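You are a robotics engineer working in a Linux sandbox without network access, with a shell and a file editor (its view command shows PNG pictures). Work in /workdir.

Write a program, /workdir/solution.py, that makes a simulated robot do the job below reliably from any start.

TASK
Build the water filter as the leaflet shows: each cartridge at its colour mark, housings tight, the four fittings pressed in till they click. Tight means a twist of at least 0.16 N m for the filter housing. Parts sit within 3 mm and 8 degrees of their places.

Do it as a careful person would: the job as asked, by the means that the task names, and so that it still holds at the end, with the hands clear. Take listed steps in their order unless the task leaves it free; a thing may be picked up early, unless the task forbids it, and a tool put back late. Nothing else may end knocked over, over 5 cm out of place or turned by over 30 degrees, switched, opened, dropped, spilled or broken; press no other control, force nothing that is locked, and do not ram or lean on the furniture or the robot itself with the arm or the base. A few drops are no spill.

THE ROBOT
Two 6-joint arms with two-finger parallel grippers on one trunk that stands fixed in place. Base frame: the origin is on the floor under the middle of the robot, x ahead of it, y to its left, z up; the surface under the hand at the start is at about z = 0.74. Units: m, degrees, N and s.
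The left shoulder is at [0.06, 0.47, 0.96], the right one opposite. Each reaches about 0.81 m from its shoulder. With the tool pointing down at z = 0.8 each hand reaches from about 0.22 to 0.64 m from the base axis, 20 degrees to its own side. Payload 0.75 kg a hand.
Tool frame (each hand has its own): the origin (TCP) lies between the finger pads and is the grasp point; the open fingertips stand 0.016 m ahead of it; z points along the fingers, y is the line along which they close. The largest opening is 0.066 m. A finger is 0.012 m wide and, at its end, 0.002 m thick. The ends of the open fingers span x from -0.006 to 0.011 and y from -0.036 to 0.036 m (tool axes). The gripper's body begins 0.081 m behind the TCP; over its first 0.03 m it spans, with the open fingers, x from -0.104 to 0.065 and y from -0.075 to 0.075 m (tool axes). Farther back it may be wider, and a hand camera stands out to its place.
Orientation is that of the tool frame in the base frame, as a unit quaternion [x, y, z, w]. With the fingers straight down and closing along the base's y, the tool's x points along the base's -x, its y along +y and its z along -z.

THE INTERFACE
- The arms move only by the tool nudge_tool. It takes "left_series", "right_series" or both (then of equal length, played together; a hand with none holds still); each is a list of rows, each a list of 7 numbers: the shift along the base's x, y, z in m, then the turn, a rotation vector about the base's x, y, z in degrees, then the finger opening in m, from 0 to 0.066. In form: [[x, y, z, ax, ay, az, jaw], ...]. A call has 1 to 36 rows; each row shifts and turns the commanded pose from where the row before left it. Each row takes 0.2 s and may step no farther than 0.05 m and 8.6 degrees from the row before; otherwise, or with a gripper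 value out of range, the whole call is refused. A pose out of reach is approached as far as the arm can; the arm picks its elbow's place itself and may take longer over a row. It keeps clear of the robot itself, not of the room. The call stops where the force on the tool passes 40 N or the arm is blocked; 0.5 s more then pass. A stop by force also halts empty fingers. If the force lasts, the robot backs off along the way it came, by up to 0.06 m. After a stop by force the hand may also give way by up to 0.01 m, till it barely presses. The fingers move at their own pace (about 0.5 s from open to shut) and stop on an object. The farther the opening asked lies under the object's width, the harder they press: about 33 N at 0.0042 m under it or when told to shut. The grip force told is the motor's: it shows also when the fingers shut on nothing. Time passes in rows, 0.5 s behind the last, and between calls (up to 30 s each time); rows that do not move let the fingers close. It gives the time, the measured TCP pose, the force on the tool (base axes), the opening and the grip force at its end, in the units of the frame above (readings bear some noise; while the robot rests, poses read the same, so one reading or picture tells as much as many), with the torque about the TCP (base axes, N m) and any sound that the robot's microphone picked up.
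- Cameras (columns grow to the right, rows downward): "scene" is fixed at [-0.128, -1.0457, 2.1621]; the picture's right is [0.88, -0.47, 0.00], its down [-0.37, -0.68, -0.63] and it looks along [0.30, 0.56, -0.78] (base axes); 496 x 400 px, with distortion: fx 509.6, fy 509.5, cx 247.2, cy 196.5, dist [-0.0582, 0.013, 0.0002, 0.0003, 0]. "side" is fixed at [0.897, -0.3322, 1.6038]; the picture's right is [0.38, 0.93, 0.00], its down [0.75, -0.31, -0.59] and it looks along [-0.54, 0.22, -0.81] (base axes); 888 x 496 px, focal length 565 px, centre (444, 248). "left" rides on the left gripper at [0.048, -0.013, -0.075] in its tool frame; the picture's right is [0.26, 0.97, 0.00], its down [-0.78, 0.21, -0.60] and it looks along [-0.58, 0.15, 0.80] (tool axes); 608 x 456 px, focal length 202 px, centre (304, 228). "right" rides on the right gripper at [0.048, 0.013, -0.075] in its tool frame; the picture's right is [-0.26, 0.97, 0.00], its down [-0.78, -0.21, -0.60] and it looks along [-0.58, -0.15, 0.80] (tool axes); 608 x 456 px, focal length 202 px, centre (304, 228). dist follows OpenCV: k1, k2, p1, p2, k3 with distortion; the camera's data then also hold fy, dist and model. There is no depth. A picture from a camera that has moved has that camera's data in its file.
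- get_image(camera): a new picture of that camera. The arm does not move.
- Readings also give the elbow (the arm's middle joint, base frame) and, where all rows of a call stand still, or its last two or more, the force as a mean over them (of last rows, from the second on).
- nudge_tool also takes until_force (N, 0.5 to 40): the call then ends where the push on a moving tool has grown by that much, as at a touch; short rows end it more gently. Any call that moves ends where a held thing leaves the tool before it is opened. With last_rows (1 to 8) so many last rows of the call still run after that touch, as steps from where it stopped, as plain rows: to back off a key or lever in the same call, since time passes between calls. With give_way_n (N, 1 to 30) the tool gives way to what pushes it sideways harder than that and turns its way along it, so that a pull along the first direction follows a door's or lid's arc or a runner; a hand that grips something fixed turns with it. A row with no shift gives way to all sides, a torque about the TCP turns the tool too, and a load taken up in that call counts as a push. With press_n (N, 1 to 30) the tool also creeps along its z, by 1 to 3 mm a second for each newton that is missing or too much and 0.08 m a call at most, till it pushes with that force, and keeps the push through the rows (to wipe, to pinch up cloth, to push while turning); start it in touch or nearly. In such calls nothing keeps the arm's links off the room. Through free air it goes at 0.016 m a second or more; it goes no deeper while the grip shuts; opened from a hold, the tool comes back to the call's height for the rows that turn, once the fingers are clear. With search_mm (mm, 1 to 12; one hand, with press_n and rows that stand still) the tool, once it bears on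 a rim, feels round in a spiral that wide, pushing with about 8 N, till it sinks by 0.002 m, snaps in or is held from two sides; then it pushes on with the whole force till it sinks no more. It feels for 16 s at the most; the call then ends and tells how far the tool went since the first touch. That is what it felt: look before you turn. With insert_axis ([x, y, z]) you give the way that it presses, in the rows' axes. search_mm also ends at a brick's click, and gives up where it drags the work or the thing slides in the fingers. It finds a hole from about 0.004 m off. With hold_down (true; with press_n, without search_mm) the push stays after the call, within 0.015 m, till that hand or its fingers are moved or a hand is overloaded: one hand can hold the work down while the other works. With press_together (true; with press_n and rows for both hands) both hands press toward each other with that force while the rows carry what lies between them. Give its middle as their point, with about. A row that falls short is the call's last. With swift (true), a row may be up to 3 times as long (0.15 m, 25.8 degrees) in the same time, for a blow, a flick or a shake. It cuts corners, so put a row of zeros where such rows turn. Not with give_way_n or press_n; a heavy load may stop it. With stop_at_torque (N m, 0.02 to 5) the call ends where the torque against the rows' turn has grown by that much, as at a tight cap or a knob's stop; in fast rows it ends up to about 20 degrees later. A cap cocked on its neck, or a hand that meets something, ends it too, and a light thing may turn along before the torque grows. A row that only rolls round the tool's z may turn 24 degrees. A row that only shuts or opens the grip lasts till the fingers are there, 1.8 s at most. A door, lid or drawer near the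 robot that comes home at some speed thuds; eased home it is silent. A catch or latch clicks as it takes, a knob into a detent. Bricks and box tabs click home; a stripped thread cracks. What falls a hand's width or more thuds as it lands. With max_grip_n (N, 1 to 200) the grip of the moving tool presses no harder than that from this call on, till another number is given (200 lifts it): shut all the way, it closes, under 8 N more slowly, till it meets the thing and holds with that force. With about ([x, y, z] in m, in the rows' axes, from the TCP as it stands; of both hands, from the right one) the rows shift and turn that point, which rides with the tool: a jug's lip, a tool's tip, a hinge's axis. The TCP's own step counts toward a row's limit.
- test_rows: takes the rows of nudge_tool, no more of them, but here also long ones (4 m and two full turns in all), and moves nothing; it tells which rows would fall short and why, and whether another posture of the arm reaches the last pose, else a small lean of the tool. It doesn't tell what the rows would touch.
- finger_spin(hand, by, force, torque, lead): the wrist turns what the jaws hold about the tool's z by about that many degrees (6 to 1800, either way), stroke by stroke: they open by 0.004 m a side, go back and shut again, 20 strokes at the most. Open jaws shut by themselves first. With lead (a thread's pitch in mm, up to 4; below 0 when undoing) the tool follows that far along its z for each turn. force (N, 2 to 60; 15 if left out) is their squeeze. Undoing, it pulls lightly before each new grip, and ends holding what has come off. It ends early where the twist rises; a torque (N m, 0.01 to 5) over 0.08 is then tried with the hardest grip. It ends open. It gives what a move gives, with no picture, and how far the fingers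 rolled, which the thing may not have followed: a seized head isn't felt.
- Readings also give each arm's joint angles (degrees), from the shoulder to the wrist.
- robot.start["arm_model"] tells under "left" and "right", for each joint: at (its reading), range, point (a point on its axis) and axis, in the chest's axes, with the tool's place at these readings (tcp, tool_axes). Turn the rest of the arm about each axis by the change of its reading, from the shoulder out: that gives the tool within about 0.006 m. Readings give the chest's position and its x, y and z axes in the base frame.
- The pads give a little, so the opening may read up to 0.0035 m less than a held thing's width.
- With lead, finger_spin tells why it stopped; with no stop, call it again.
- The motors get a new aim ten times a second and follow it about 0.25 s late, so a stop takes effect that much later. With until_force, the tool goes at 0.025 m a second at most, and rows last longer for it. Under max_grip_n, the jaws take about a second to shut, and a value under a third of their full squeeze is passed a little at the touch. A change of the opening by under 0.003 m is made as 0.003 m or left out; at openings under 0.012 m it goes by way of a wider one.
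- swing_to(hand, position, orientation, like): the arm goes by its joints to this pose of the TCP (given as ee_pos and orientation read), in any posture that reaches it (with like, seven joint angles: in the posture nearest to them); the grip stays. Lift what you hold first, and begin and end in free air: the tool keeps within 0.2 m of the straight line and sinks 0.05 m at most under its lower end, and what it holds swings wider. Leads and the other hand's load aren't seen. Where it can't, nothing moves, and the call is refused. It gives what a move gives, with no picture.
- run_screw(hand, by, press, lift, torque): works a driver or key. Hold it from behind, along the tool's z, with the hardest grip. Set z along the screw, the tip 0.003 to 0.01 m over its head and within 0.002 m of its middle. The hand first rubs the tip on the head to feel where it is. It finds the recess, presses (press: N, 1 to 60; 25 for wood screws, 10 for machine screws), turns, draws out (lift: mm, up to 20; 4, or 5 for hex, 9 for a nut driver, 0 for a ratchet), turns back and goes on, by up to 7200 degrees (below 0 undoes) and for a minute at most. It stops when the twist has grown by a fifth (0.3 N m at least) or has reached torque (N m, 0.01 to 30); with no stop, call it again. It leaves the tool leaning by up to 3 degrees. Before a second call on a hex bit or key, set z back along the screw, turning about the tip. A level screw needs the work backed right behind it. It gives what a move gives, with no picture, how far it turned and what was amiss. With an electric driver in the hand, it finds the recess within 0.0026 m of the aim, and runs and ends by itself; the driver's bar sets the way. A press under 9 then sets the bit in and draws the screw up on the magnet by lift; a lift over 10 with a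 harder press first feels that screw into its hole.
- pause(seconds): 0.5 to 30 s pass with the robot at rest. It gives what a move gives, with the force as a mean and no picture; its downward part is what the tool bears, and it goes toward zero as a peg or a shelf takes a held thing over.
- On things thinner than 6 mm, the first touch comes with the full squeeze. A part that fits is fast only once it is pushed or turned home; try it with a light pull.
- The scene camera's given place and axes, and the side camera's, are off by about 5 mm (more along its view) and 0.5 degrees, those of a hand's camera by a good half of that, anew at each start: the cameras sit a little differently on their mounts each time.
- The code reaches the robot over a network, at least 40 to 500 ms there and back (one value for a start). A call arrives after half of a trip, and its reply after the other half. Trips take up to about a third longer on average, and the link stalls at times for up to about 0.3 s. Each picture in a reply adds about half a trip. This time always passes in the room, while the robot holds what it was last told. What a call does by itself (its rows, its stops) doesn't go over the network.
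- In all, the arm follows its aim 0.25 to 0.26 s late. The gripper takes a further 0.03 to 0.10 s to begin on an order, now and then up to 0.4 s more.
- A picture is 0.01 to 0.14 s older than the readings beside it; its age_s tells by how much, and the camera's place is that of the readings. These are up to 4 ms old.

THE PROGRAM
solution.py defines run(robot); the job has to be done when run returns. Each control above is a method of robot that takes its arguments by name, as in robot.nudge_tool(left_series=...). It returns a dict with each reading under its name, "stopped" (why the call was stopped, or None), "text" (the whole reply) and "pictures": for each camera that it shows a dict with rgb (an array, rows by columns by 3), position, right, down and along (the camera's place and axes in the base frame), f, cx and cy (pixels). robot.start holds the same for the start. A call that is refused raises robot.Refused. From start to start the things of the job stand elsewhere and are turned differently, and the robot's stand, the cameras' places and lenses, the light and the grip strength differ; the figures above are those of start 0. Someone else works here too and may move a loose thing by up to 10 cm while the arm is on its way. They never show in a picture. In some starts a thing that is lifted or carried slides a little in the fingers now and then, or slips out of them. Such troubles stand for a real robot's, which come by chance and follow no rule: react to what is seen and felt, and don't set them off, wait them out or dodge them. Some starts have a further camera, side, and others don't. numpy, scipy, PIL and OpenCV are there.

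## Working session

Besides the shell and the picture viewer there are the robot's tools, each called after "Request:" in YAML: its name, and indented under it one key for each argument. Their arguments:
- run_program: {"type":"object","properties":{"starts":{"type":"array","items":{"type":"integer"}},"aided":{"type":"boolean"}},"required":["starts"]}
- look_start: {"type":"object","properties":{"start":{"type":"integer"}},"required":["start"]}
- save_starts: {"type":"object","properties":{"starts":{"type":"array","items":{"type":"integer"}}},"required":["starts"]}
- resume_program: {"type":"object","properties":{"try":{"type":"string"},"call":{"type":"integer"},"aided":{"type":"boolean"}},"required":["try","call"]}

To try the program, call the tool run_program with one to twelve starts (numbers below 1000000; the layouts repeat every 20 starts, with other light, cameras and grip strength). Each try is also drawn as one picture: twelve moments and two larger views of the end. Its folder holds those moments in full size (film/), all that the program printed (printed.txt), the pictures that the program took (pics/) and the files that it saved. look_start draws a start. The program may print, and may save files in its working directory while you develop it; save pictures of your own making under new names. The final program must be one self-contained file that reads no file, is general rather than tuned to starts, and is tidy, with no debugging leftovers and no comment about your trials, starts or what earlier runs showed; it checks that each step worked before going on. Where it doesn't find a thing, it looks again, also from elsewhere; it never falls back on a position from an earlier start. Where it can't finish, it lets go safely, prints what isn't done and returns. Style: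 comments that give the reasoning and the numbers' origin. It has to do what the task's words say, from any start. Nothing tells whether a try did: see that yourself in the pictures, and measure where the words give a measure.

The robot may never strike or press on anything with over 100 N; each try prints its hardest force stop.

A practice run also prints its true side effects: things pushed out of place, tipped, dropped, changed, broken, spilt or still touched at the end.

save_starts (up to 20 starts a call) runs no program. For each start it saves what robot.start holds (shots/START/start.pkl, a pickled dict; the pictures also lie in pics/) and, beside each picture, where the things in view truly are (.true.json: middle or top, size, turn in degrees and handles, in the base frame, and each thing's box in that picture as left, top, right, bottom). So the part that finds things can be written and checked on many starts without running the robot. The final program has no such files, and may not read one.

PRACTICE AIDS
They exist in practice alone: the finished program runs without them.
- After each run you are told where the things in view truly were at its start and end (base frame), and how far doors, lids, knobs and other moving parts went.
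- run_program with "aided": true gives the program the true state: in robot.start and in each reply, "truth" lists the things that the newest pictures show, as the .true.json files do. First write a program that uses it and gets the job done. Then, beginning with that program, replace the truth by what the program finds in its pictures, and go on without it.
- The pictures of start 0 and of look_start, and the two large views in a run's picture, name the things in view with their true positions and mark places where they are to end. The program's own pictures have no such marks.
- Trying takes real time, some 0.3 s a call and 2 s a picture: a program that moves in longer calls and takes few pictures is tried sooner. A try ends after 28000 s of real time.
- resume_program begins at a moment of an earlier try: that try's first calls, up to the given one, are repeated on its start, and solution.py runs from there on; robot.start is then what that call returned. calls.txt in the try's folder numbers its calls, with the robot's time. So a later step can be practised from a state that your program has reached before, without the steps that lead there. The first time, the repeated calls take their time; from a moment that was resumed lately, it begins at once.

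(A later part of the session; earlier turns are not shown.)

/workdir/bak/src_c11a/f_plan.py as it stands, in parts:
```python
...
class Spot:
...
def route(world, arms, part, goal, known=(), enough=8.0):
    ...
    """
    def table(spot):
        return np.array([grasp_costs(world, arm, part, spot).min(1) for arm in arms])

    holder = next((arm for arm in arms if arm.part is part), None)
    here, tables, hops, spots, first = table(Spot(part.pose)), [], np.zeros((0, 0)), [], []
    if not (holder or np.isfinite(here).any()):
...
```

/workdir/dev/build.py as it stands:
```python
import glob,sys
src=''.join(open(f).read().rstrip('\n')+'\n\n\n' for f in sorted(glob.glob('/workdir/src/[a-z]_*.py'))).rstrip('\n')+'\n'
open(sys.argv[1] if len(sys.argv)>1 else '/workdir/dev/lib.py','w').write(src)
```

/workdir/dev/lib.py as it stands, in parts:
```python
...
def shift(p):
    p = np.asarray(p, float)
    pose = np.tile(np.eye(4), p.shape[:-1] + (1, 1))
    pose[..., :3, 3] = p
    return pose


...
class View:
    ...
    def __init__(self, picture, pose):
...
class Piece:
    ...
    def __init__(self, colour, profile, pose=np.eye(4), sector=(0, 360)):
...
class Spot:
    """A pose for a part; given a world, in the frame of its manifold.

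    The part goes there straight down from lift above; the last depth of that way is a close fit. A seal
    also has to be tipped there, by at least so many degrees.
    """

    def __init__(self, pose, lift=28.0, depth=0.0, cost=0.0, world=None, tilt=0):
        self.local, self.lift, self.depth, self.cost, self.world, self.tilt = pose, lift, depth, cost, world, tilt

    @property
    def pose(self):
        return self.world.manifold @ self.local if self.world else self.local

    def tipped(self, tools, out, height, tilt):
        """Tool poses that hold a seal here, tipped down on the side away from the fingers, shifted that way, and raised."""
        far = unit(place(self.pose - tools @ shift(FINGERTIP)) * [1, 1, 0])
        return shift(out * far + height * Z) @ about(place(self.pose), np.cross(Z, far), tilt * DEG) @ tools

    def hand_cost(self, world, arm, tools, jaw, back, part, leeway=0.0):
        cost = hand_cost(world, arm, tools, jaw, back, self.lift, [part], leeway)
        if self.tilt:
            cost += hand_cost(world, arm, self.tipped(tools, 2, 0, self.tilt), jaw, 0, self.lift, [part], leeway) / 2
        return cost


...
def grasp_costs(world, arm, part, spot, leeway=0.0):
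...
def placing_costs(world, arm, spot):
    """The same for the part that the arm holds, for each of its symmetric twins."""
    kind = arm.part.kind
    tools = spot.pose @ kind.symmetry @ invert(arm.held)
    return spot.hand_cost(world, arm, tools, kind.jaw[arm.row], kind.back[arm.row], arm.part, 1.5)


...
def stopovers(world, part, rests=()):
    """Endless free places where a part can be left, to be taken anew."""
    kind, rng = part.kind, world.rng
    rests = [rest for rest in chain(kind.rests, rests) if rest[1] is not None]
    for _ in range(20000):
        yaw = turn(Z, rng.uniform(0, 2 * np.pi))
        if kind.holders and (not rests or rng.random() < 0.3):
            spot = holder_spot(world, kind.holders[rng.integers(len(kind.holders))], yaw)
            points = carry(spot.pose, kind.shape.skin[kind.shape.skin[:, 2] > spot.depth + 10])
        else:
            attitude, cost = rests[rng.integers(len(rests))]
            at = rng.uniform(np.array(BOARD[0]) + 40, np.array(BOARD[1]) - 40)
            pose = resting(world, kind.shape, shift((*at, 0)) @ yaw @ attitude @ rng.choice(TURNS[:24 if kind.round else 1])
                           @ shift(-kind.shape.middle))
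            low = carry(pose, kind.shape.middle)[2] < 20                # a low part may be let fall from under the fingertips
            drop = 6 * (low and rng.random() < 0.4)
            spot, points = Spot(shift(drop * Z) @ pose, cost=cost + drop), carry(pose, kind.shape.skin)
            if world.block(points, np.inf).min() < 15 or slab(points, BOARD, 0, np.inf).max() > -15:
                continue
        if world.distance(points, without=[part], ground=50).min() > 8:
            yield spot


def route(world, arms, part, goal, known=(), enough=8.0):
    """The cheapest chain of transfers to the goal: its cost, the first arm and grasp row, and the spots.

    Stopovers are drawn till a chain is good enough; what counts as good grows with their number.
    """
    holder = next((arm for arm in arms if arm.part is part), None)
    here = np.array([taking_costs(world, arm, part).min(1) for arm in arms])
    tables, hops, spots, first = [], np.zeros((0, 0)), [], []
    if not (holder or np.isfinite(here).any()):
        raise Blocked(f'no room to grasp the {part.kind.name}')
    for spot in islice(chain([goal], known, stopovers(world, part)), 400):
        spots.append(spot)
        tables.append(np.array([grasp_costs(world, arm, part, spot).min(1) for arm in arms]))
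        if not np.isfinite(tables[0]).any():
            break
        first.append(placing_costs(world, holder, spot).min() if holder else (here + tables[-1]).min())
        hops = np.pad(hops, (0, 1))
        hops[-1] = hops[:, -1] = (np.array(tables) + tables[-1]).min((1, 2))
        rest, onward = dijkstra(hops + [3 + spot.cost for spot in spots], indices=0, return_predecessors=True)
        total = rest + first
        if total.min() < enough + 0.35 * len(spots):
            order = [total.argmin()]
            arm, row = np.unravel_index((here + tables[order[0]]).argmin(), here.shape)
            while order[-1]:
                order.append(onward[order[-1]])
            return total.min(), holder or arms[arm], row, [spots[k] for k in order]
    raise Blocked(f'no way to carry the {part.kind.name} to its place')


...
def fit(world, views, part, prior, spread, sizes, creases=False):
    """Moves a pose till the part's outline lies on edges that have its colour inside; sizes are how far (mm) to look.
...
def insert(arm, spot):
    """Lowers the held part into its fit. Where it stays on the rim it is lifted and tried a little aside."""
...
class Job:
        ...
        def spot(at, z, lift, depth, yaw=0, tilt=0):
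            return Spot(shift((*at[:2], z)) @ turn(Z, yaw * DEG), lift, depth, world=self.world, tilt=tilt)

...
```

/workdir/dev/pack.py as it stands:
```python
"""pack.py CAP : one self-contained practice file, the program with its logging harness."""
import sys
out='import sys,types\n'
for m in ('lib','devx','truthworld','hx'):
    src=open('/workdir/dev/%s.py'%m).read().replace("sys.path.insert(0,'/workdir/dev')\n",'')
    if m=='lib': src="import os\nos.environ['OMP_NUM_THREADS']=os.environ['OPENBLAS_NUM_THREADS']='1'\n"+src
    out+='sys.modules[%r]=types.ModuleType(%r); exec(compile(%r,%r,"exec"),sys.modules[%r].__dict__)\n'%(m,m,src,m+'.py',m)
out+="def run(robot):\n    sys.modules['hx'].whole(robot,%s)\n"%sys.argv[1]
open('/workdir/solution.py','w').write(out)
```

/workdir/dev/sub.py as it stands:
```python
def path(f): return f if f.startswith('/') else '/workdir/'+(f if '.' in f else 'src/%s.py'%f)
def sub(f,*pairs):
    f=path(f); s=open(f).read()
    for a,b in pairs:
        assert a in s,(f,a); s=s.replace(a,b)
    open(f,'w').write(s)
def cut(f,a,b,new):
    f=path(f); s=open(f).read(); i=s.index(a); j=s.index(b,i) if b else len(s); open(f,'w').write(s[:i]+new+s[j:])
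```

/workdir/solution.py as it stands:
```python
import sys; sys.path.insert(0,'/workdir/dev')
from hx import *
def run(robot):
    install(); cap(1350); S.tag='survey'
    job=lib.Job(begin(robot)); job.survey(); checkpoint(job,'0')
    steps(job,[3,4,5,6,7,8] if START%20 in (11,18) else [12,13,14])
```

```bash
cd /workdir; cat > /tmp/e.py <<'E'
import sys; sys.path.insert(0,'/workdir/dev')
from sub import *
sub('f_plan',
('''    The part goes there straight down from lift above; the last depth of that way is a close fit. A seal
    also has to be tipped there, by at least so many degrees.
''','''    The part goes there straight down from lift above; the last depth of that way is a close fit. Let go, it
    falls by drop. A seal also has to be tipped there, by at least so many degrees.
'''),
('''    def __init__(self, pose, lift=28.0, depth=0.0, cost=0.0, world=None, tilt=0):
        self.local, self.lift, self.depth, self.cost, self.world, self.tilt = pose, lift, depth, cost, world, tilt
''','''    def __init__(self, pose, lift=28.0, depth=0.0, cost=0.0, world=None, tilt=0, drop=0):
        self.local, self.lift, self.depth, self.cost = pose, lift, depth, cost
        self.world, self.tilt, self.drop = world, tilt, drop
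'''),
('Spot(shift(drop * Z) @ pose, cost=cost + drop)','Spot(shift(drop * Z) @ pose, cost=cost + drop, drop=drop)'),
('''    holder = next((arm for arm in arms if arm.part is part), None)
    here =''','''    def table(spot):
        return np.array([grasp_costs(world, arm, part, spot).min(1) for arm in arms])

    holder = next((arm for arm in arms if arm.part is part), None)
    here ='''),
('''    tables, hops, spots, first = [], np.zeros((0, 0)), [], []
''','''    spots, puts, takes, first, hops = [], [], [], [], np.zeros((0, 0))
'''),
('''        tables.append(np.array([grasp_costs(world, arm, part, spot).min(1) for arm in arms]))
        if not np.isfinite(tables[0]).any():
            break
        first.append(placing_costs(world, holder, spot).min() if holder else (here + tables[-1]).min())
        hops = np.pad(hops, (0, 1))
        hops[-1] = hops[:, -1] = (np.array(tables) + tables[-1]).min((1, 2))
''','''        puts.append(table(spot))
        takes.append(table(Spot(shift(-spot.drop * Z) @ spot.pose)) if spot.drop else puts[-1])
        if not np.isfinite(puts[0]).any():
            break
        first.append(placing_costs(world, holder, spot).min() if holder else (here + puts[-1]).min())
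        hops = np.pad(hops, (0, 1))                                     # rows: where it is put; columns: where it is taken
        hops[-1], hops[:, -1] = (puts[-1] + takes).min((1, 2)), (puts + takes[-1]).min((1, 2))
'''),
('(here + tables[order[0]]).argmin()','(here + puts[order[0]]).argmin()'))
E
python3 /tmp/e.py && python3 dev/build.py && cd dev && (timeout 500 python3 plantest.py 17 18 3 9 11 15 14 19 10 12 > /tmp/p1.txt 2>&1 & timeout 500 python3 plantest.py 0 1 2 7 13 16 4 5 6 8 > /tmp/p2.txt 2>&1; wait; cat /tmp/p1.txt /tmp/p2.txt)
```

```text
17 14s hou:L(1)/l105@35 hou:L(2)/l150@25 hou:R(4)/l60@40 < spo:Rh(2) > elb:R 90 90h(62) < spo:Rs(2) > met:Rh(11) spo:Rh(10)
18 11s ora:L 0(7) plu:L 0(18) hou:L(4)/r45@45 hou:L 91(16)/l90@40 hou:R(6)/r90@40 elb:L 90 90 90s(34) < spo:Rs(2) > met:Rh(8)
3 7s bla:L 0(7) plu:L 0(16) hou:R(4)/r75@40 hou:L(2)/l60@45 hou:L 0(10)/r120@35 elb:R 90h(23)
9 7s plu:L 0(18) hou:L(2)/l90@40 hou:L(2)/l135@35 hou:R(4)/r30@45 elb:L 90hh(28) met:Rh(9)
11 6s plu:L 0(18) hou:L(3)/r45@45 hou:L(2)/l90@40 hou:R(3)/r90@40 elb:Rhs(30)
15 12s hou:L(2)/l135@35 hou:R 0(10)/l210@0 hou:L 91(14)/l90@35 elb:R 90h(19) met:Rh(35)
14 7s hou:L(2)/l90@35 hou:L(2)/l150@30 hou:R(4)/r90@40 elb:R 90hs(36)
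19 8s ora:L 0(6) plu:L 0(17) hou:R(3)/r45@45 hou:L(1)/l90@40 hou:L 0(6)/r90@40 elb:R 90s(21) met:Rh(8)
10 8s plu:R(10) hou:R(2)/r150@30 hou:L(3)/l120@30 hou:L 0(8)/r210@5 elb:R 90h(18)
12 7s plu:L(10) hou:L(1)/r105@35 hou:L(1)/l150@25 hou:R(3)/r210@5 elb:R 90ss(24) met:Rh(8)
0 5s plu:L(10) hou:L(2)/r135@35 hou:L(2)/l120@35 hou:R(2)/r210@0 elb:Rh(11)
1 9s plu:L 180 90(26) hou:L(1)/l210@0 hou:L(2)/l210@10 hou:R 91(14)/l135@30 elb:Rhh(19)
2 9s plu:L 90(18) hou:L(1)/l195@5 hou:L(1)/l210@5 hou:R(6)/r105@35 elb:R 90h(25)
7 10s plu:L 90(20) hou:L(1)/l210@0 hou:L(1)/l210@10 hou:R(4)/l135@25 elb:R 90sh(29)
13 9s plu:L 180 90(26) hou:L(1)/l135@30 hou:L(2)/l210@0 hou:R(2)/l90@35 elb:R 90h(23) met:Rh(8)
16 11s plu:L(38) hou:L(1)/l120@30 hou:L(2)/l210@5 hou:R(3)/r75@40 elb:Rhh(19) met:R 90h(22)
4 7s hou:L(2)/l165@15 hou:L(2)/l210@5 hou:R(3)/r105@35 elb:Rhs(19)
5 7s hou:L(1)/l135@35 hou:L(2)/l210@0 hou:R(2)/r135@35 elb:Rshs(27)
6 6s hou:L(2)/l135@35 hou:L(3)/l210@5 hou:R(2)/r75@40 elb:Rhs(20)
8 7s hou:L(2)/l120@35 hou:L(2)/l210@0 hou:R(2)/r135@35 elb:Rhs(19)
```

```bash
cd /workdir; cat src/a_base.py; cat src/c_shapes.py | head -60; cat dev/build.py; python3 -m pyflakes dev/lib.py 2>&1 | head; awk 'length>140' dev/lib.py | wc -l
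```

```text
from contextlib import suppress
from functools import cached_property
from itertools import chain, islice, product

import cv2
import numpy as np
from scipy.linalg import block_diag
from scipy.ndimage import gaussian_filter1d
from scipy.sparse.csgraph import dijkstra
from scipy.spatial import ConvexHull
from scipy.spatial.transform import Rotation


class Trouble(Exception):
    """A step did not work."""


# ------------------------------------------------------------------ geometry
# Lengths are in mm, angles in radians, poses are 4 x 4 matrices (or stacks of them).
DEG = np.pi / 180
X, Y, Z = np.eye(3)


def dot(a, b):
    return np.einsum('...i,...i', a, b)


def norm(v):
    return np.sqrt(dot(v, v))


def unit(v):
    return v / np.maximum(norm(v), 1e-12)[..., None]


def wrap(angle):
    return (angle + np.pi) % (2 * np.pi) - np.pi


def shift(p):
    p = np.asarray(p, float)
    pose = np.tile(np.eye(4), p.shape[:-1] + (1, 1))
    pose[..., :3, 3] = p
    return pose


def turn(axis, angle=1.0):
    """Rotation by the vector axis * angle."""
    v = np.asarray(angle, float)[..., None] * np.asarray(axis, float)
    pose = shift(np.zeros_like(v))
    pose[..., :3, :3] = Rotation.from_rotvec(v.reshape(-1, 3)).as_matrix().reshape(v.shape + (3,))
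    return pose


def invert(pose):
    out = pose.copy()
    out[..., :3, :3] = np.swapaxes(pose[..., :3, :3], -1, -2)
    out[..., :3, 3] = -np.einsum('...ji,...j->...i', pose[..., :3, :3], pose[..., :3, 3])
    return out


def place(pose):
    return pose[..., :3, 3]


def heading(pose):
    return np.arctan2(pose[1, 0], pose[0, 0])


def spin(pose, vectors):
    return vectors @ np.swapaxes(pose[..., :3, :3], -1, -2)


def carry(pose, points):
    return spin(pose, points) + (place(pose)[..., None, :] if np.ndim(points) > 1 else place(pose))


def difference(to, start):
    """Shift and rotation vector, in the outer axes, that take one pose to another."""
    rotation = to[..., :3, :3] @ np.swapaxes(start[..., :3, :3], -1, -2)
    return np.concatenate([place(to) - place(start), Rotation.from_matrix(rotation).as_rotvec()], -1)


def moved(pose, step):
    """The inverse of difference."""
    step = np.asarray(step, float)
    return shift(place(pose) + step[..., :3]) @ turn(step[..., 3:]) @ shift(-place(pose)) @ pose


def about(point, axis, angle):
    return shift(point) @ turn(axis, angle) @ shift(-np.asarray(point, float))


def between(a, b, count):
    """Poses along the straight way from a (left out) to b."""
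    return moved(a, np.linspace(0, 1, count + 1)[1:, None] * difference(b, a))


def axes(x, y, z, origin=(0, 0, 0)):
    pose = shift(origin)
    u, _, v = np.linalg.svd(np.array([x, y, z], float).T)
    pose[:3, :3] = u @ v
    return pose


# ---------------------------------------------------------------- kinematics
# From robot.start["arm_model"]: waist, shoulder, elbow, then a roll-pitch-roll wrist.
UPPER_ARM, FOREARM, HAND = np.array([59.6, 0, 300]), 300.0, 199.75
# Joint ranges that are used: short of the stops, of a straight elbow (11 degrees) and of a straight wrist.
LOW = np.array([-150, -95, 24, -160, 10, -168]) * DEG
HIGH = np.array([150, 66, 165, 160, 120, 168]) * DEG
# About how far the hand moves per radian of each joint.
LEVERS = np.array([600, 600, 450, 170, 220, 100])


def links(q):
    """Elbow, wrist and tool poses in the shoulder's frame."""
    q = np.moveaxis(np.asarray(q, float), -1, 0)
    elbow = turn(Z, q[0]) @ turn(Y, q[1]) @ shift(UPPER_ARM) @ turn(Y, q[2])
    wrist = elbow @ shift(FOREARM * Z) @ turn(Z, q[3]) @ turn(Y, q[4])
    return elbow, wrist, wrist @ turn(Z, q[5]) @ shift(HAND * Z)


def forward(q):
    return links(q)[2]


def inverse(tool):
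    """Joints for a tool pose in the shoulder's frame (elbow up, wrist pitch positive); NaN out of reach."""
    wrist = place(tool) - HAND * tool[..., :3, 2]
    reach, upper, crank = norm(wrist), norm(UPPER_ARM), np.arctan2(UPPER_ARM[0], UPPER_ARM[2])
    far = reach > upper + FOREARM
    q0 = np.arctan2(wrist[..., 1], wrist[..., 0])
    q1 = (np.arctan2(norm(wrist[..., :2]), wrist[..., 2]) - crank
          - np.arccos(np.clip((upper ** 2 + reach ** 2 - FOREARM ** 2) / (2 * upper * reach), -1, 1)))
    q2 = np.arccos(np.clip((reach ** 2 - upper ** 2 - FOREARM ** 2) / (2 * upper * FOREARM), -1, 1)) + crank
    m = turn(Y, -q1 - q2) @ turn(Z, -q0) @ tool
    q = np.stack([q0, q1, q2, np.arctan2(m[..., 1, 2], m[..., 0, 2]), np.arccos(np.clip(m[..., 2, 2], -1, 1)),
                  np.arctan2(m[..., 2, 1], -m[..., 2, 0])], -1)
    return np.where(far[..., None], np.nan, q)


def jacobian(q):
    """The tool's shift and turn (rows) per radian of each joint (columns)."""
    return difference(forward(q + 1e-6 * np.eye(6)), forward(q)).T / 1e-6


def slack(q):
    """How far the joints are inside their ranges; below zero outside."""
    return np.nan_to_num(np.minimum(q - LOW, HIGH - q).min(-1), nan=-1.0)
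# -------------------------------------------------------------------- shapes
# A tint is (log red/green, log blue/green, log brightness) in a picture that is balanced so that the board reads
# GREEN. Means and spreads are from sample pictures under varied light. Chrome mirrors whatever is round it.
GREEN = np.array([0.39, 0.50, 0.36])
TINTS = {'board': ((-0.23, -0.31, -0.95), (0.035, 0.045, 0.35)), 'wood': ((0.19, -0.33, -0.5), (0.05, 0.07, 0.35)),
         'white': ((0.02, -0.08, -0.35), (0.035, 0.07, 0.33)), 'black': ((-0.01, -0.11, -1.75), (0.06, 0.08, 0.45)),
         'orange': ((0.51, -0.84, -0.95), (0.10, 0.16, 0.38)), 'blue': ((-0.42, 0.45, -0.85), (0.13, 0.13, 0.40)),
         'collar': ((-0.16, 0.06, -0.6), (0.06, 0.065, 0.35)), 'clear': ((-0.06, -0.11, -0.6), (0.09, 0.08, 0.27)),
         'brass': ((0.15, -0.8, -1.1), (0.2, 0.22, 0.5)), 'chrome': ((-0.08, -0.22, -0.8), (0.17, 0.14, 0.5)),
         'dial': ((0.0, -0.08, -0.2), (0.09, 0.09, 0.22))}
COLOURS = list(TINTS)
TELLING = np.array([{'chrome': 0.35, 'clear': 0.6}.get(colour, 1) for colour in COLOURS])
MEANS, SPREADS = np.array(list(TINTS.values()), np.float32).transpose(1, 0, 2)
DIRECTIONS = unit(np.array([p for p in np.ndindex(5, 5, 5) if {0, 4} & set(p)]) - 2.0)
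SPOTS = 40


class Piece:
    """A body of revolution with a convex profile: (radius, height) pairs, counter-clockwise."""

    def __init__(self, colour, profile, pose=np.eye(4), sector=(0, 360)):
        self.colour, self.pose, self.sector = COLOURS.index(colour), pose, np.array(sector) * DEG
        self.corners = np.array(profile, float)
        self.sides = np.roll(self.corners, -1, 0) - self.corners
        self.normals = unit(self.sides[:, ::-1] * [1, -1])
        self.real = 2 * self.corners[:, 0] + self.sides[:, 0] > 0            # not the axis itself
        self.paint = np.ptp(self.corners[:, 1]) < 0.5
        self.hull = place(pose) + np.vstack([self.revolve(corner, np.arange(12) * np.pi / 6) for corner in self.corners])

    def distance(self, points):
        local = (points - place(self.pose)) @ self.pose[:3, :3]
        radius = np.hypot(local[..., 0], local[..., 1])
        distance = np.full(radius.shape, -np.inf)
        for normal, corner in zip(self.normals[self.real], self.corners[self.real]):
            np.maximum(distance, normal[0] * radius + (normal[1] * local[..., 2] - normal @ corner), out=distance)
        return distance

    def revolve(self, pair, angles):
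        """A vector given in the profile's plane, at these angles round the axis."""
        return spin(self.pose, np.stack([pair[0] * np.cos(angles), pair[0] * np.sin(angles), pair[1] + 0 * angles], -1))

    def edges(self):
        """What can become an outline: points, tangents, and the normals of the two faces that meet there."""
        for k, (corner, side, normal) in enumerate(zip(self.corners, self.sides, self.normals)):
            angles = np.linspace(*self.sector, int(np.ptp(self.sector) * np.sqrt(corner[0]) * 1.5), endpoint=False)
            if not self.paint or normal[1] > 0.5 or self.normals[k - 1, 1] > 0.5:
                yield (self.revolve(corner, angles), self.revolve((1, 0), angles + np.pi / 2),
                       self.revolve(self.normals[k - 1], angles), self.revolve(normal, angles))
            count = int(abs(side[1]) / 3 * self.real[k])
            angles = np.arange(48) * np.pi / 24
            for share in (np.arange(count) + 0.5) / max(count, 1):
                yield (self.revolve(corner + share * side, angles), self.revolve(unit(side), angles),
                       self.revolve(normal, angles - np.pi / 48), self.revolve(normal, angles + np.pi / 48))

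    def skin(self, spacing):
        """Points on the surface, with their normals scaled by the area that each stands for."""
        for corner, side, normal in zip(self.corners[self.real], self.sides[self.real], self.normals[self.real]):
            rings = int(norm(side) / spacing) + 1
            for k in range(rings):
                point = corner + (k + 0.5) / rings * side
import glob,sys
src=''.join(open(f).read().rstrip('\n')+'\n\n\n' for f in sorted(glob.glob('/workdir/src/[a-z]_*.py'))).rstrip('\n')+'\n'
open(sys.argv[1] if len(sys.argv)>1 else '/workdir/dev/lib.py','w').write(src)
python3.13: No module named pyflakes
0
```

```bash
cd /workdir; cat src/b_view.py; sed -n 61,150p src/c_shapes.py
```

```text
# -------------------------------------------------------------------- vision
# Along a ray from a surface, the distances at which it is tested for running into something.
RAY = np.array([1.5, 3, 5, 8, 12, 17, 23, 31, 41, 54, 70, 90, 115])


class View:
    """A picture and the pose of its camera (x right, y down, z along the view)."""

    def __init__(self, picture, pose):
        self.pose = pose
        self.image = picture['rgb'].astype(np.float32) / 255
        self.size = np.array(self.image.shape[1::-1])
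        self.focal = np.array([picture['f'], picture.get('fy', picture['f'])])
        self.centre = np.array([picture['cx'], picture['cy']]) - 0.5      # pixel indices count from their middles
        self.dist = np.array(picture.get('dist', np.zeros(5)), float)
        self.fingers = np.zeros((0, 3)), np.zeros(0)                    # balls that stand in the view
        self.tints = self.backdrop = None

    @property
    def eye(self):
        return place(self.pose)

    def move(self, pose):
        """Gives the camera another pose; the fingers go with it."""
        self.fingers = carry(pose @ invert(self.pose), self.fingers[0]), self.fingers[1]
        self.pose = pose

    def project(self, points):
        x, y, z = np.tensordot(self.pose[:3, :3].T, points - self.eye, (1, -1))
        scale = 1 / np.maximum(z, 1e-3)
        if self.dist.any():
            r2 = np.minimum((x * x + y * y) * scale ** 2, 2)
            scale = scale * (1 + r2 * (self.dist[0] + r2 * self.dist[1]))
        return np.stack([x * scale * self.focal[0] + self.centre[0], y * scale * self.focal[1] + self.centre[1]], -1)

    def rays(self, pixels):
        bent = flat = (pixels - self.centre) / self.focal
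        for _ in range(3):
            r2 = np.minimum(dot(flat, flat), 2)[..., None]
            flat = bent / (1 + r2 * (self.dist[0] + r2 * self.dist[1]))
        return unit(np.concatenate([flat, np.ones_like(flat[..., :1])], -1) @ self.pose[:3, :3].T)

    def at_height(self, pixels, z):
        rays = self.rays(pixels)
        return self.eye + rays * ((z - self.eye[2]) / np.minimum(rays[..., 2], -1e-3))[..., None]

    def shows(self, points, border=3):
        pixels = self.project(points)
        return ((pixels > border) & (pixels < self.size - 1 - border)).all(-1)

    def sees(self, points, world=None, without=()):
        """Which points are in the picture and not behind the fingers or another thing."""
        centres, radii = self.fingers
        reach, rays = norm(points - self.eye), unit(points - self.eye)
        depth = np.minimum(rays @ (centres - self.eye).T, reach[..., None])
        passing = dot(centres - self.eye, centres - self.eye) - depth * (2 * rays @ (centres - self.eye).T - depth)
        seen = self.shows(points) & (passing > (radii + 2) ** 2).all(-1)
        if world:
            steps = np.minimum(RAY[2:], reach[seen, None])[..., None]
            seen[seen] = world.distance(points[seen, None] - rays[seen, None] * steps, 0, without, 0.1).min(1) > -1
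        return seen

    def across(self, points, along, outward):
        """Pixels of edge points, their outward normals, and how far they move along these per mm."""
        pixels = self.project(points)
        slope = np.stack([(self.project(points + 0.1 * axis) - pixels) / 0.1 for axis in (X, Y, Z)], -1)
        tangent = unit(np.einsum('nij,nj->ni', slope, along))
        normal = tangent[:, ::-1] * [-1, 1]
        gain = np.einsum('ni,nij->nj', normal, slope)
        sign = np.where(dot(gain, outward) < 0, -1, 1)[:, None]
        return pixels, normal * sign, gain * sign


def camera_pose(picture):
    return axes(picture['right'], picture['down'], picture['along'], np.array(picture['position']) * 1000)


def sample(image, pixels):
    flat = np.clip(pixels, -10, 5000).astype(np.float32).reshape(-1, pixels.shape[-2], 2)
    values = cv2.remap(image, flat, None, cv2.INTER_LINEAR, borderMode=cv2.BORDER_REPLICATE)
    return values.reshape(pixels.shape[:-1] + image.shape[2:])


def profiles(image, pixels, normal, span):
    """Values along each normal, in half pixels, averaged over three pixels along the edge."""
    steps = np.arange(-span, span + 0.25, 0.5)
    line = pixels[:, None] + steps[:, None] * normal[:, None]
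    side = normal[:, None, ::-1] * [-1, 1]
    return steps, sum(sample(image, line + k * side) for k in (-1, 0, 1)) / 3


def peaks(steps, strength, gate=1.0):
    """Places and weights (0 to 1) of each row's four best maxima. A strength of 1 is a clear edge; a gate weighs them."""
    middle = strength[:, 1:-1]
    value = np.where((middle > strength[:, :-2]) & (middle >= strength[:, 2:]), np.maximum(middle, 0), 0)
    weight = np.clip(value - 0.3, 0, 1) * (gate + 0 * strength)[:, 1:-1]
    row, best = np.arange(len(value))[:, None], np.argsort(-weight ** 2 * value, axis=1)[:, :4]
    a, b, c = (strength[row, best + k] for k in range(3))
    where = steps[best + 1] + 0.5 * np.clip(0.5 * (a - c) / np.minimum(a - 2 * b + c, -1e-9), -1, 1)
    value = value[row, best]
    return where, weight[row, best] * np.sqrt(np.minimum(value / np.maximum(value[:, :1], 1e-9), 1))


def align(found, weight, jacobian, mean, spread, widths, tries=0):
    """The step x for which jacobian @ x best meets one of the edges found for each point.

    The prior is N(mean, spread). Matches are soft and narrow down through widths (pixels); with tries, the
    best of so many random draws from the prior are followed too. Gives score, x, information and matches.
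    """
    firm, starts = np.linalg.inv(spread), [np.zeros_like(mean)]
    if tries:
        draws = mean + np.random.default_rng(0).standard_normal((tries, len(mean))) @ np.linalg.cholesky(spread).T
        some = slice(None, None, 1 + len(found) // 150)
        miss = (draws @ jacobian[some].T)[:, :, None] - found[some]
        starts += list(draws[np.argsort(-(weight[some] * np.exp(-0.5 * (miss / widths[0]) ** 2)).max(2).sum(1))[:6]])
    results = []
    for x in starts:
        for width in np.repeat(widths, 2):
            match = weight * np.exp(-0.5 * ((found - (jacobian @ x)[:, None]) / width) ** 2)
            share = match / (match.sum(1, keepdims=True) + 0.15) / width ** 2
            information = (jacobian.T * share.sum(1)) @ jacobian
            x = np.linalg.solve(information + firm, jacobian.T @ dot(share, found) + firm @ mean)
        results.append((match.max(1).sum() - 0.5 * (x - mean) @ firm @ (x - mean), x, information, match.max(1)))
    return max(results, key=lambda result: result[0])


def circle(centre, radius, count):
    """Points, tangents and outward directions of a level circle."""
    angle = (np.arange(count) + 0.5) / count * 2 * np.pi
    out = np.stack([np.cos(angle), np.sin(angle), 0 * angle], -1)
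    return np.array(centre) + radius * out, np.cross(Z, out), out


def outline(low, high, radius, z, spacing):
    """The same for a level rectangle with round corners."""
    middle, half = (np.array(low) + high) / 2, (np.array(high) - low) / 2 - radius
    corners = np.c_[middle + half * [[1, 1], [-1, 1], [-1, -1], [1, -1]], [z] * 4]
    points, outs = [], []
    for k, (a, b) in enumerate(zip(corners, np.roll(corners, -1, 0))):
        arc, side = int(radius * 1.6 / spacing), int(norm(b - a) / spacing)
        angle = np.r_[k + (np.arange(arc) + 0.5) / max(arc, 1), [k + 1] * side] * np.pi / 2
        outs.append(np.stack([np.cos(angle), np.sin(angle), 0 * angle], -1))
        points.append(a + np.r_[[0] * arc, (np.arange(side) + 0.5) / side][:, None] * (b - a) + radius * outs[-1])
    return np.vstack(points), np.cross(Z, np.vstack(outs)), np.vstack(outs)


# ----------------------------------------------------------- the fixed things
# The work frame has the board's axes and its origin on the board under the middle seal. The figures were
# measured by bundle adjustment of hand-camera pictures. The manifold stands loose: its figures are in its own
# frame, which is the work frame till it slips.
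TABLE = -11.0
BOARD = (-38.9, -416.1), (248.5, 415.2)
MANIFOLD, DECK = ((109.0, -165.2), (236.2, 164.3)), 31.4
PIVOT = np.array([172.6, 0, 0])                                        # the manifold's middle
NECKS = [np.array([189.2, 27.75 + k * 88.0, 0]) for k in (1, 0, -1)]
NECK_TOP = 53.3
SOCKETS = {'elbow': (129.2, 71.8), 'meter': (129.2, -16.3), 'spout': (203.4, -132.5), 'wheel': (141.1, -132.4)}
LEAFLET = 423.0, 302.0, 28.7 * DEG                                     # width, height, and how far it leans back
SEALS = [np.array([0, k * 88.0, 0]) for k in (1, 0, -1)]


def landmarks():
    """Edges of the fixed things: points, tangents, outward directions, and the colour step across each.

    Facing is 1 for an edge that shows only on the camera's side, -1 only on the far side, 0 for any. The last
    column tells the manifold's edges from the board's.
    """
    grey = np.ones(3) / 3
    edges = [(outline(*BOARD, 0, 0, 12), np.array([1, -0.5, -0.3]) / 0.04, 0),
             (outline(*MANIFOLD, 24.5, DECK, 5.5), np.array([-0.3, 0, -0.7]) / 0.05, 0)]
    for neck in NECKS:
        edges += [(circle(neck + NECK_TOP * Z, 19.8, 20), grey / 0.03, 0),
                  (circle(neck + 56.3 * Z, 5.8, 8), -grey / 0.03, 0),
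                  (circle(neck + DECK * Z, 23.0, 16), grey / 0.03, 1)]
    for name, top, radius, hole in (('elbow', 47.6, 9.1, 4.1), ('meter', 47.6, 9.1, 4.1), ('spout', 47.0, 10.5, 5.6)):
        edges += [(circle((*SOCKETS[name], top), hole, 10), grey / 0.03, 0),
                  (circle((*SOCKETS[name], top), radius, 14), grey / 0.03, -1),
                  (circle((*SOCKETS[name], DECK), radius, 14), grey / 0.03, 1)]
    columns = [(*edge, np.tile(step, (len(edge[0]), 1)), np.full(len(edge[0]), facing), np.full(len(edge[0]), k > 0))
               for k, (edge, step, facing) in enumerate(edges)]
    return [np.concatenate(column) for column in zip(*columns)]


LANDMARKS = landmarks()


def register(view, world, spread, stages):
    """Moves the view's camera, and the manifold, till the landmarks fit. Gives the information and the share that fit."""
    step, facing, loose = LANDMARKS[3:]
    prior, slip, spread = view.pose, world.slip, block_diag(spread, world.slip_spread)
    for span, widths, tries in stages:
        points, along, outward = (np.where(loose[:, None], move(world.manifold, column), column)
                                  for move, column in zip((carry, spin, spin), LANDMARKS))
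        use = view.sees(points, world) & ((facing == 0) | (facing * dot(unit(view.eye - points), outward) > 0.05))
        if use.sum() < 20:
            return np.zeros((9, 9)), 0.0
        pixels, normal, gain = view.across(points[use], along[use], outward[use])
        steps, colours = profiles(view.image, pixels, normal, span)
        found, weight = peaks(steps, 2 * gaussian_filter1d(dot(colours, step[use, None]), 1.5, axis=1, order=1))
        lever = np.cross(points[use] - carry(world.manifold, PIVOT), gain)
        jacobian = np.c_[-gain, -np.cross(points[use] - view.eye, gain), loose[use, None] * np.c_[gain[:, :2], lever[:, 2]]]
        mean = np.r_[difference(prior, view.pose), slip - world.slip]
        _, x, information, matched = align(found, weight, jacobian, mean, spread, widths, tries)
        view.move(moved(view.pose, x[:6]))
        world.slide(world.slip + x[6:])
    # Neighbouring edge points share their errors, so they count for half.
    return information / 2, matched.mean()
                count = int(np.ptp(self.sector) * point[0] / spacing) + 3
                angles = self.sector[0] + (np.arange(count) + 0.25 + k % 2 / 2) / count * np.ptp(self.sector)
                area = np.ptp(self.sector) * point[0] / count * norm(side) / rings
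                yield self.revolve(point, angles), self.revolve(normal, angles) * area


def disc(colour, radius, bottom, top, chamfers=(0, 0), bore=0, **more):
    low, high = chamfers
    profile = [(bore, bottom), (radius - low, bottom), (radius, bottom + low), (radius, top - high),
               (radius - high, top), (bore, top)]
    return Piece(colour, list(dict.fromkeys(profile)), **more)


def bend(colour, radius, points):
    """A tube through points (x, z) of the x-z plane."""
    return [disc(colour, radius, -0.5, np.hypot(x1 - x0, z1 - z0) + 0.5,
                 pose=shift((x0, 0, z0)) @ turn(Y, np.arctan2(x1 - x0, z1 - z0)))
            for (x0, z0), (x1, z1) in zip(points, points[1:])]


class Shape:
    """A rigid thing made of pieces. A part's z is its axis, and its origin is the end that goes in first."""

    def __init__(self, pieces, spacing=5.0):
        self.pieces = pieces
        self.solid = [piece for piece in pieces if not piece.paint]
        self.opaque = [piece for piece in self.solid if COLOURS[piece.colour] != 'clear']

        def gather(samples):
            rows = [(row[0] + place(piece.pose), *row[1:], np.full(len(row[0]), piece.colour),
                     np.full(len(row[0]), piece.paint)) for piece in pieces for row in samples(piece)]
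            return [np.concatenate(column) for column in zip(*rows)]

        self.edges = gather(Piece.edges)
        points, _, first, second = self.edges[:4]
        self.rims = ((np.maximum(np.abs(first[:, 2]), np.abs(second[:, 2])) > 0.99) & (norm(points[:, :2]) > 7)
                     & (self.distance(points + unit(first + second)) > 0.3))
        self.feet = self.edges[0][ConvexHull(self.edges[0]).vertices]
        low, high = self.edges[0].min(0), self.edges[0].max(0)
        self.middle, self.height = (low + high) / 2, high[2]
        self.radius = norm(self.edges[0] - self.middle).max()
        points, normals, colours, paint = gather(lambda piece: piece.skin(spacing))
        bare = self.distance(points + unit(normals)) > 0.5
        for piece in pieces:
            if piece.paint and np.ptp(piece.sector) > 6:
                bare &= paint | (piece.distance(points) > 0.5)
        self.skin, self.colours, normals = points[bare], colours[bare], normals[bare]
        # The area that each skin point shows towards each direction.
        rays = self.skin[:, None] + DIRECTIONS[:, None, None] * RAY[:, None]
        self.shown = np.maximum(DIRECTIONS @ normals.T, 0) * (self.distance(rays, self.opaque).min(-1) > 0)

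    def distance(self, points, pieces=None):
        """A lower bound of the distance from the surface; below zero inside."""
        return np.min([piece.distance(points) for piece in pieces or self.solid], axis=0)

    def outline(self, eye, creases=False):
        """Points, tangents, outward directions and inner colours of the outline as seen from the eye.

        A crease, where two faces in view meet at the rim of an end face, has the colour -1.
        """
        points, along, first, second, colours, paint = self.edges
        sight = unit(eye - points)
        a, b = dot(first, sight), dot(second, sight)
        crease = creases & ~paint & self.rims & (np.minimum(a, b) > 0.15)
        use = np.where(paint, sight[:, 2] > 0.2, a * b < 0) | crease
        hidden = self.distance(points[use, None] + sight[use, None] * RAY[:, None], self.opaque).min(1) < -0.15
        backed = self.distance(points[use] - sight[use] * 1.5) < -0.15
        use[use] = ~hidden & ((paint | crease)[use] | ~backed)
        outward = first + second
        outward[paint, 2] = 0
        return points[use], along[use], outward[use], np.where(crease, -1, colours)[use]

    @cached_property
    def probes(self):
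        """For each direction, spots spread evenly over what is seen from there and a halo round it, with colours."""
        points, colours = [], []
        for direction, shown in zip(DIRECTIONS, self.shown):
            inner = np.searchsorted(np.cumsum(shown), (np.arange(SPOTS) + 0.5) / SPOTS * shown.sum())
            edge, _, outward, colour = self.outline(self.middle + 500 * direction)
            halo = edge + 3.5 * unit(outward - (outward @ direction)[:, None] * direction)
            free = np.nonzero(self.distance(halo[:, None] + np.arange(-90, 90, 3)[:, None] * direction).min(1) > 1)[0]
            outer = free[np.linspace(0, len(free) - 1, SPOTS // 2).astype(int)]
            points.append(np.r_[self.skin[inner], halo[outer]])
            colours.append(np.r_[self.colours[inner], colour[outer]])
        return np.array(points), np.array(colours)
```

```bash
cd /workdir; cat > /tmp/e.py <<'E'
import sys; sys.path.insert(0,'/workdir/dev')
from sub import *
sub('a_base',('from contextlib import suppress\n','''"""Builds the water filter: seals, cartridges, plugs, housings, then the four fittings.

The readings are some degrees off and the fits have about 1 mm of play, so every hand-camera picture is registered
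against the board and the manifold, and that keeps a model of each arm's errors up to date. Parts are found by
fitting their shapes to colours and outlines. A planner chains grasps and stopovers, since many parts have to be
turned over or passed to the other arm. Each step is checked by sight, depth, click or twist, and is tried again
if it has not worked.
"""
from contextlib import suppress
'''))
sub('i_job',('''def run(robot):
    job = None
''','''def run(robot):
    cv2.setNumThreads(1)                                                # waiting threads would count as time in the room
    job = None
'''))
E
python3 /tmp/e.py && python3 dev/build.py && python3 dev/pack.py 8400 && python3 -c "
import importlib.util,sys
s=importlib.util.spec_from_file_location('s','solution.py'); m=importlib.util.module_from_spec(s); s.loader.exec_module(m); print(m.run)"; cp solution.py bak/solution_037.py; cp -r src bak/src_037; df -h /workdir | tail -1; du -sh runs
```

```text
<function run at 0x7fc1b5d31260>
/dev/vda        252G   16G   67G  19% /
14G	runs
```

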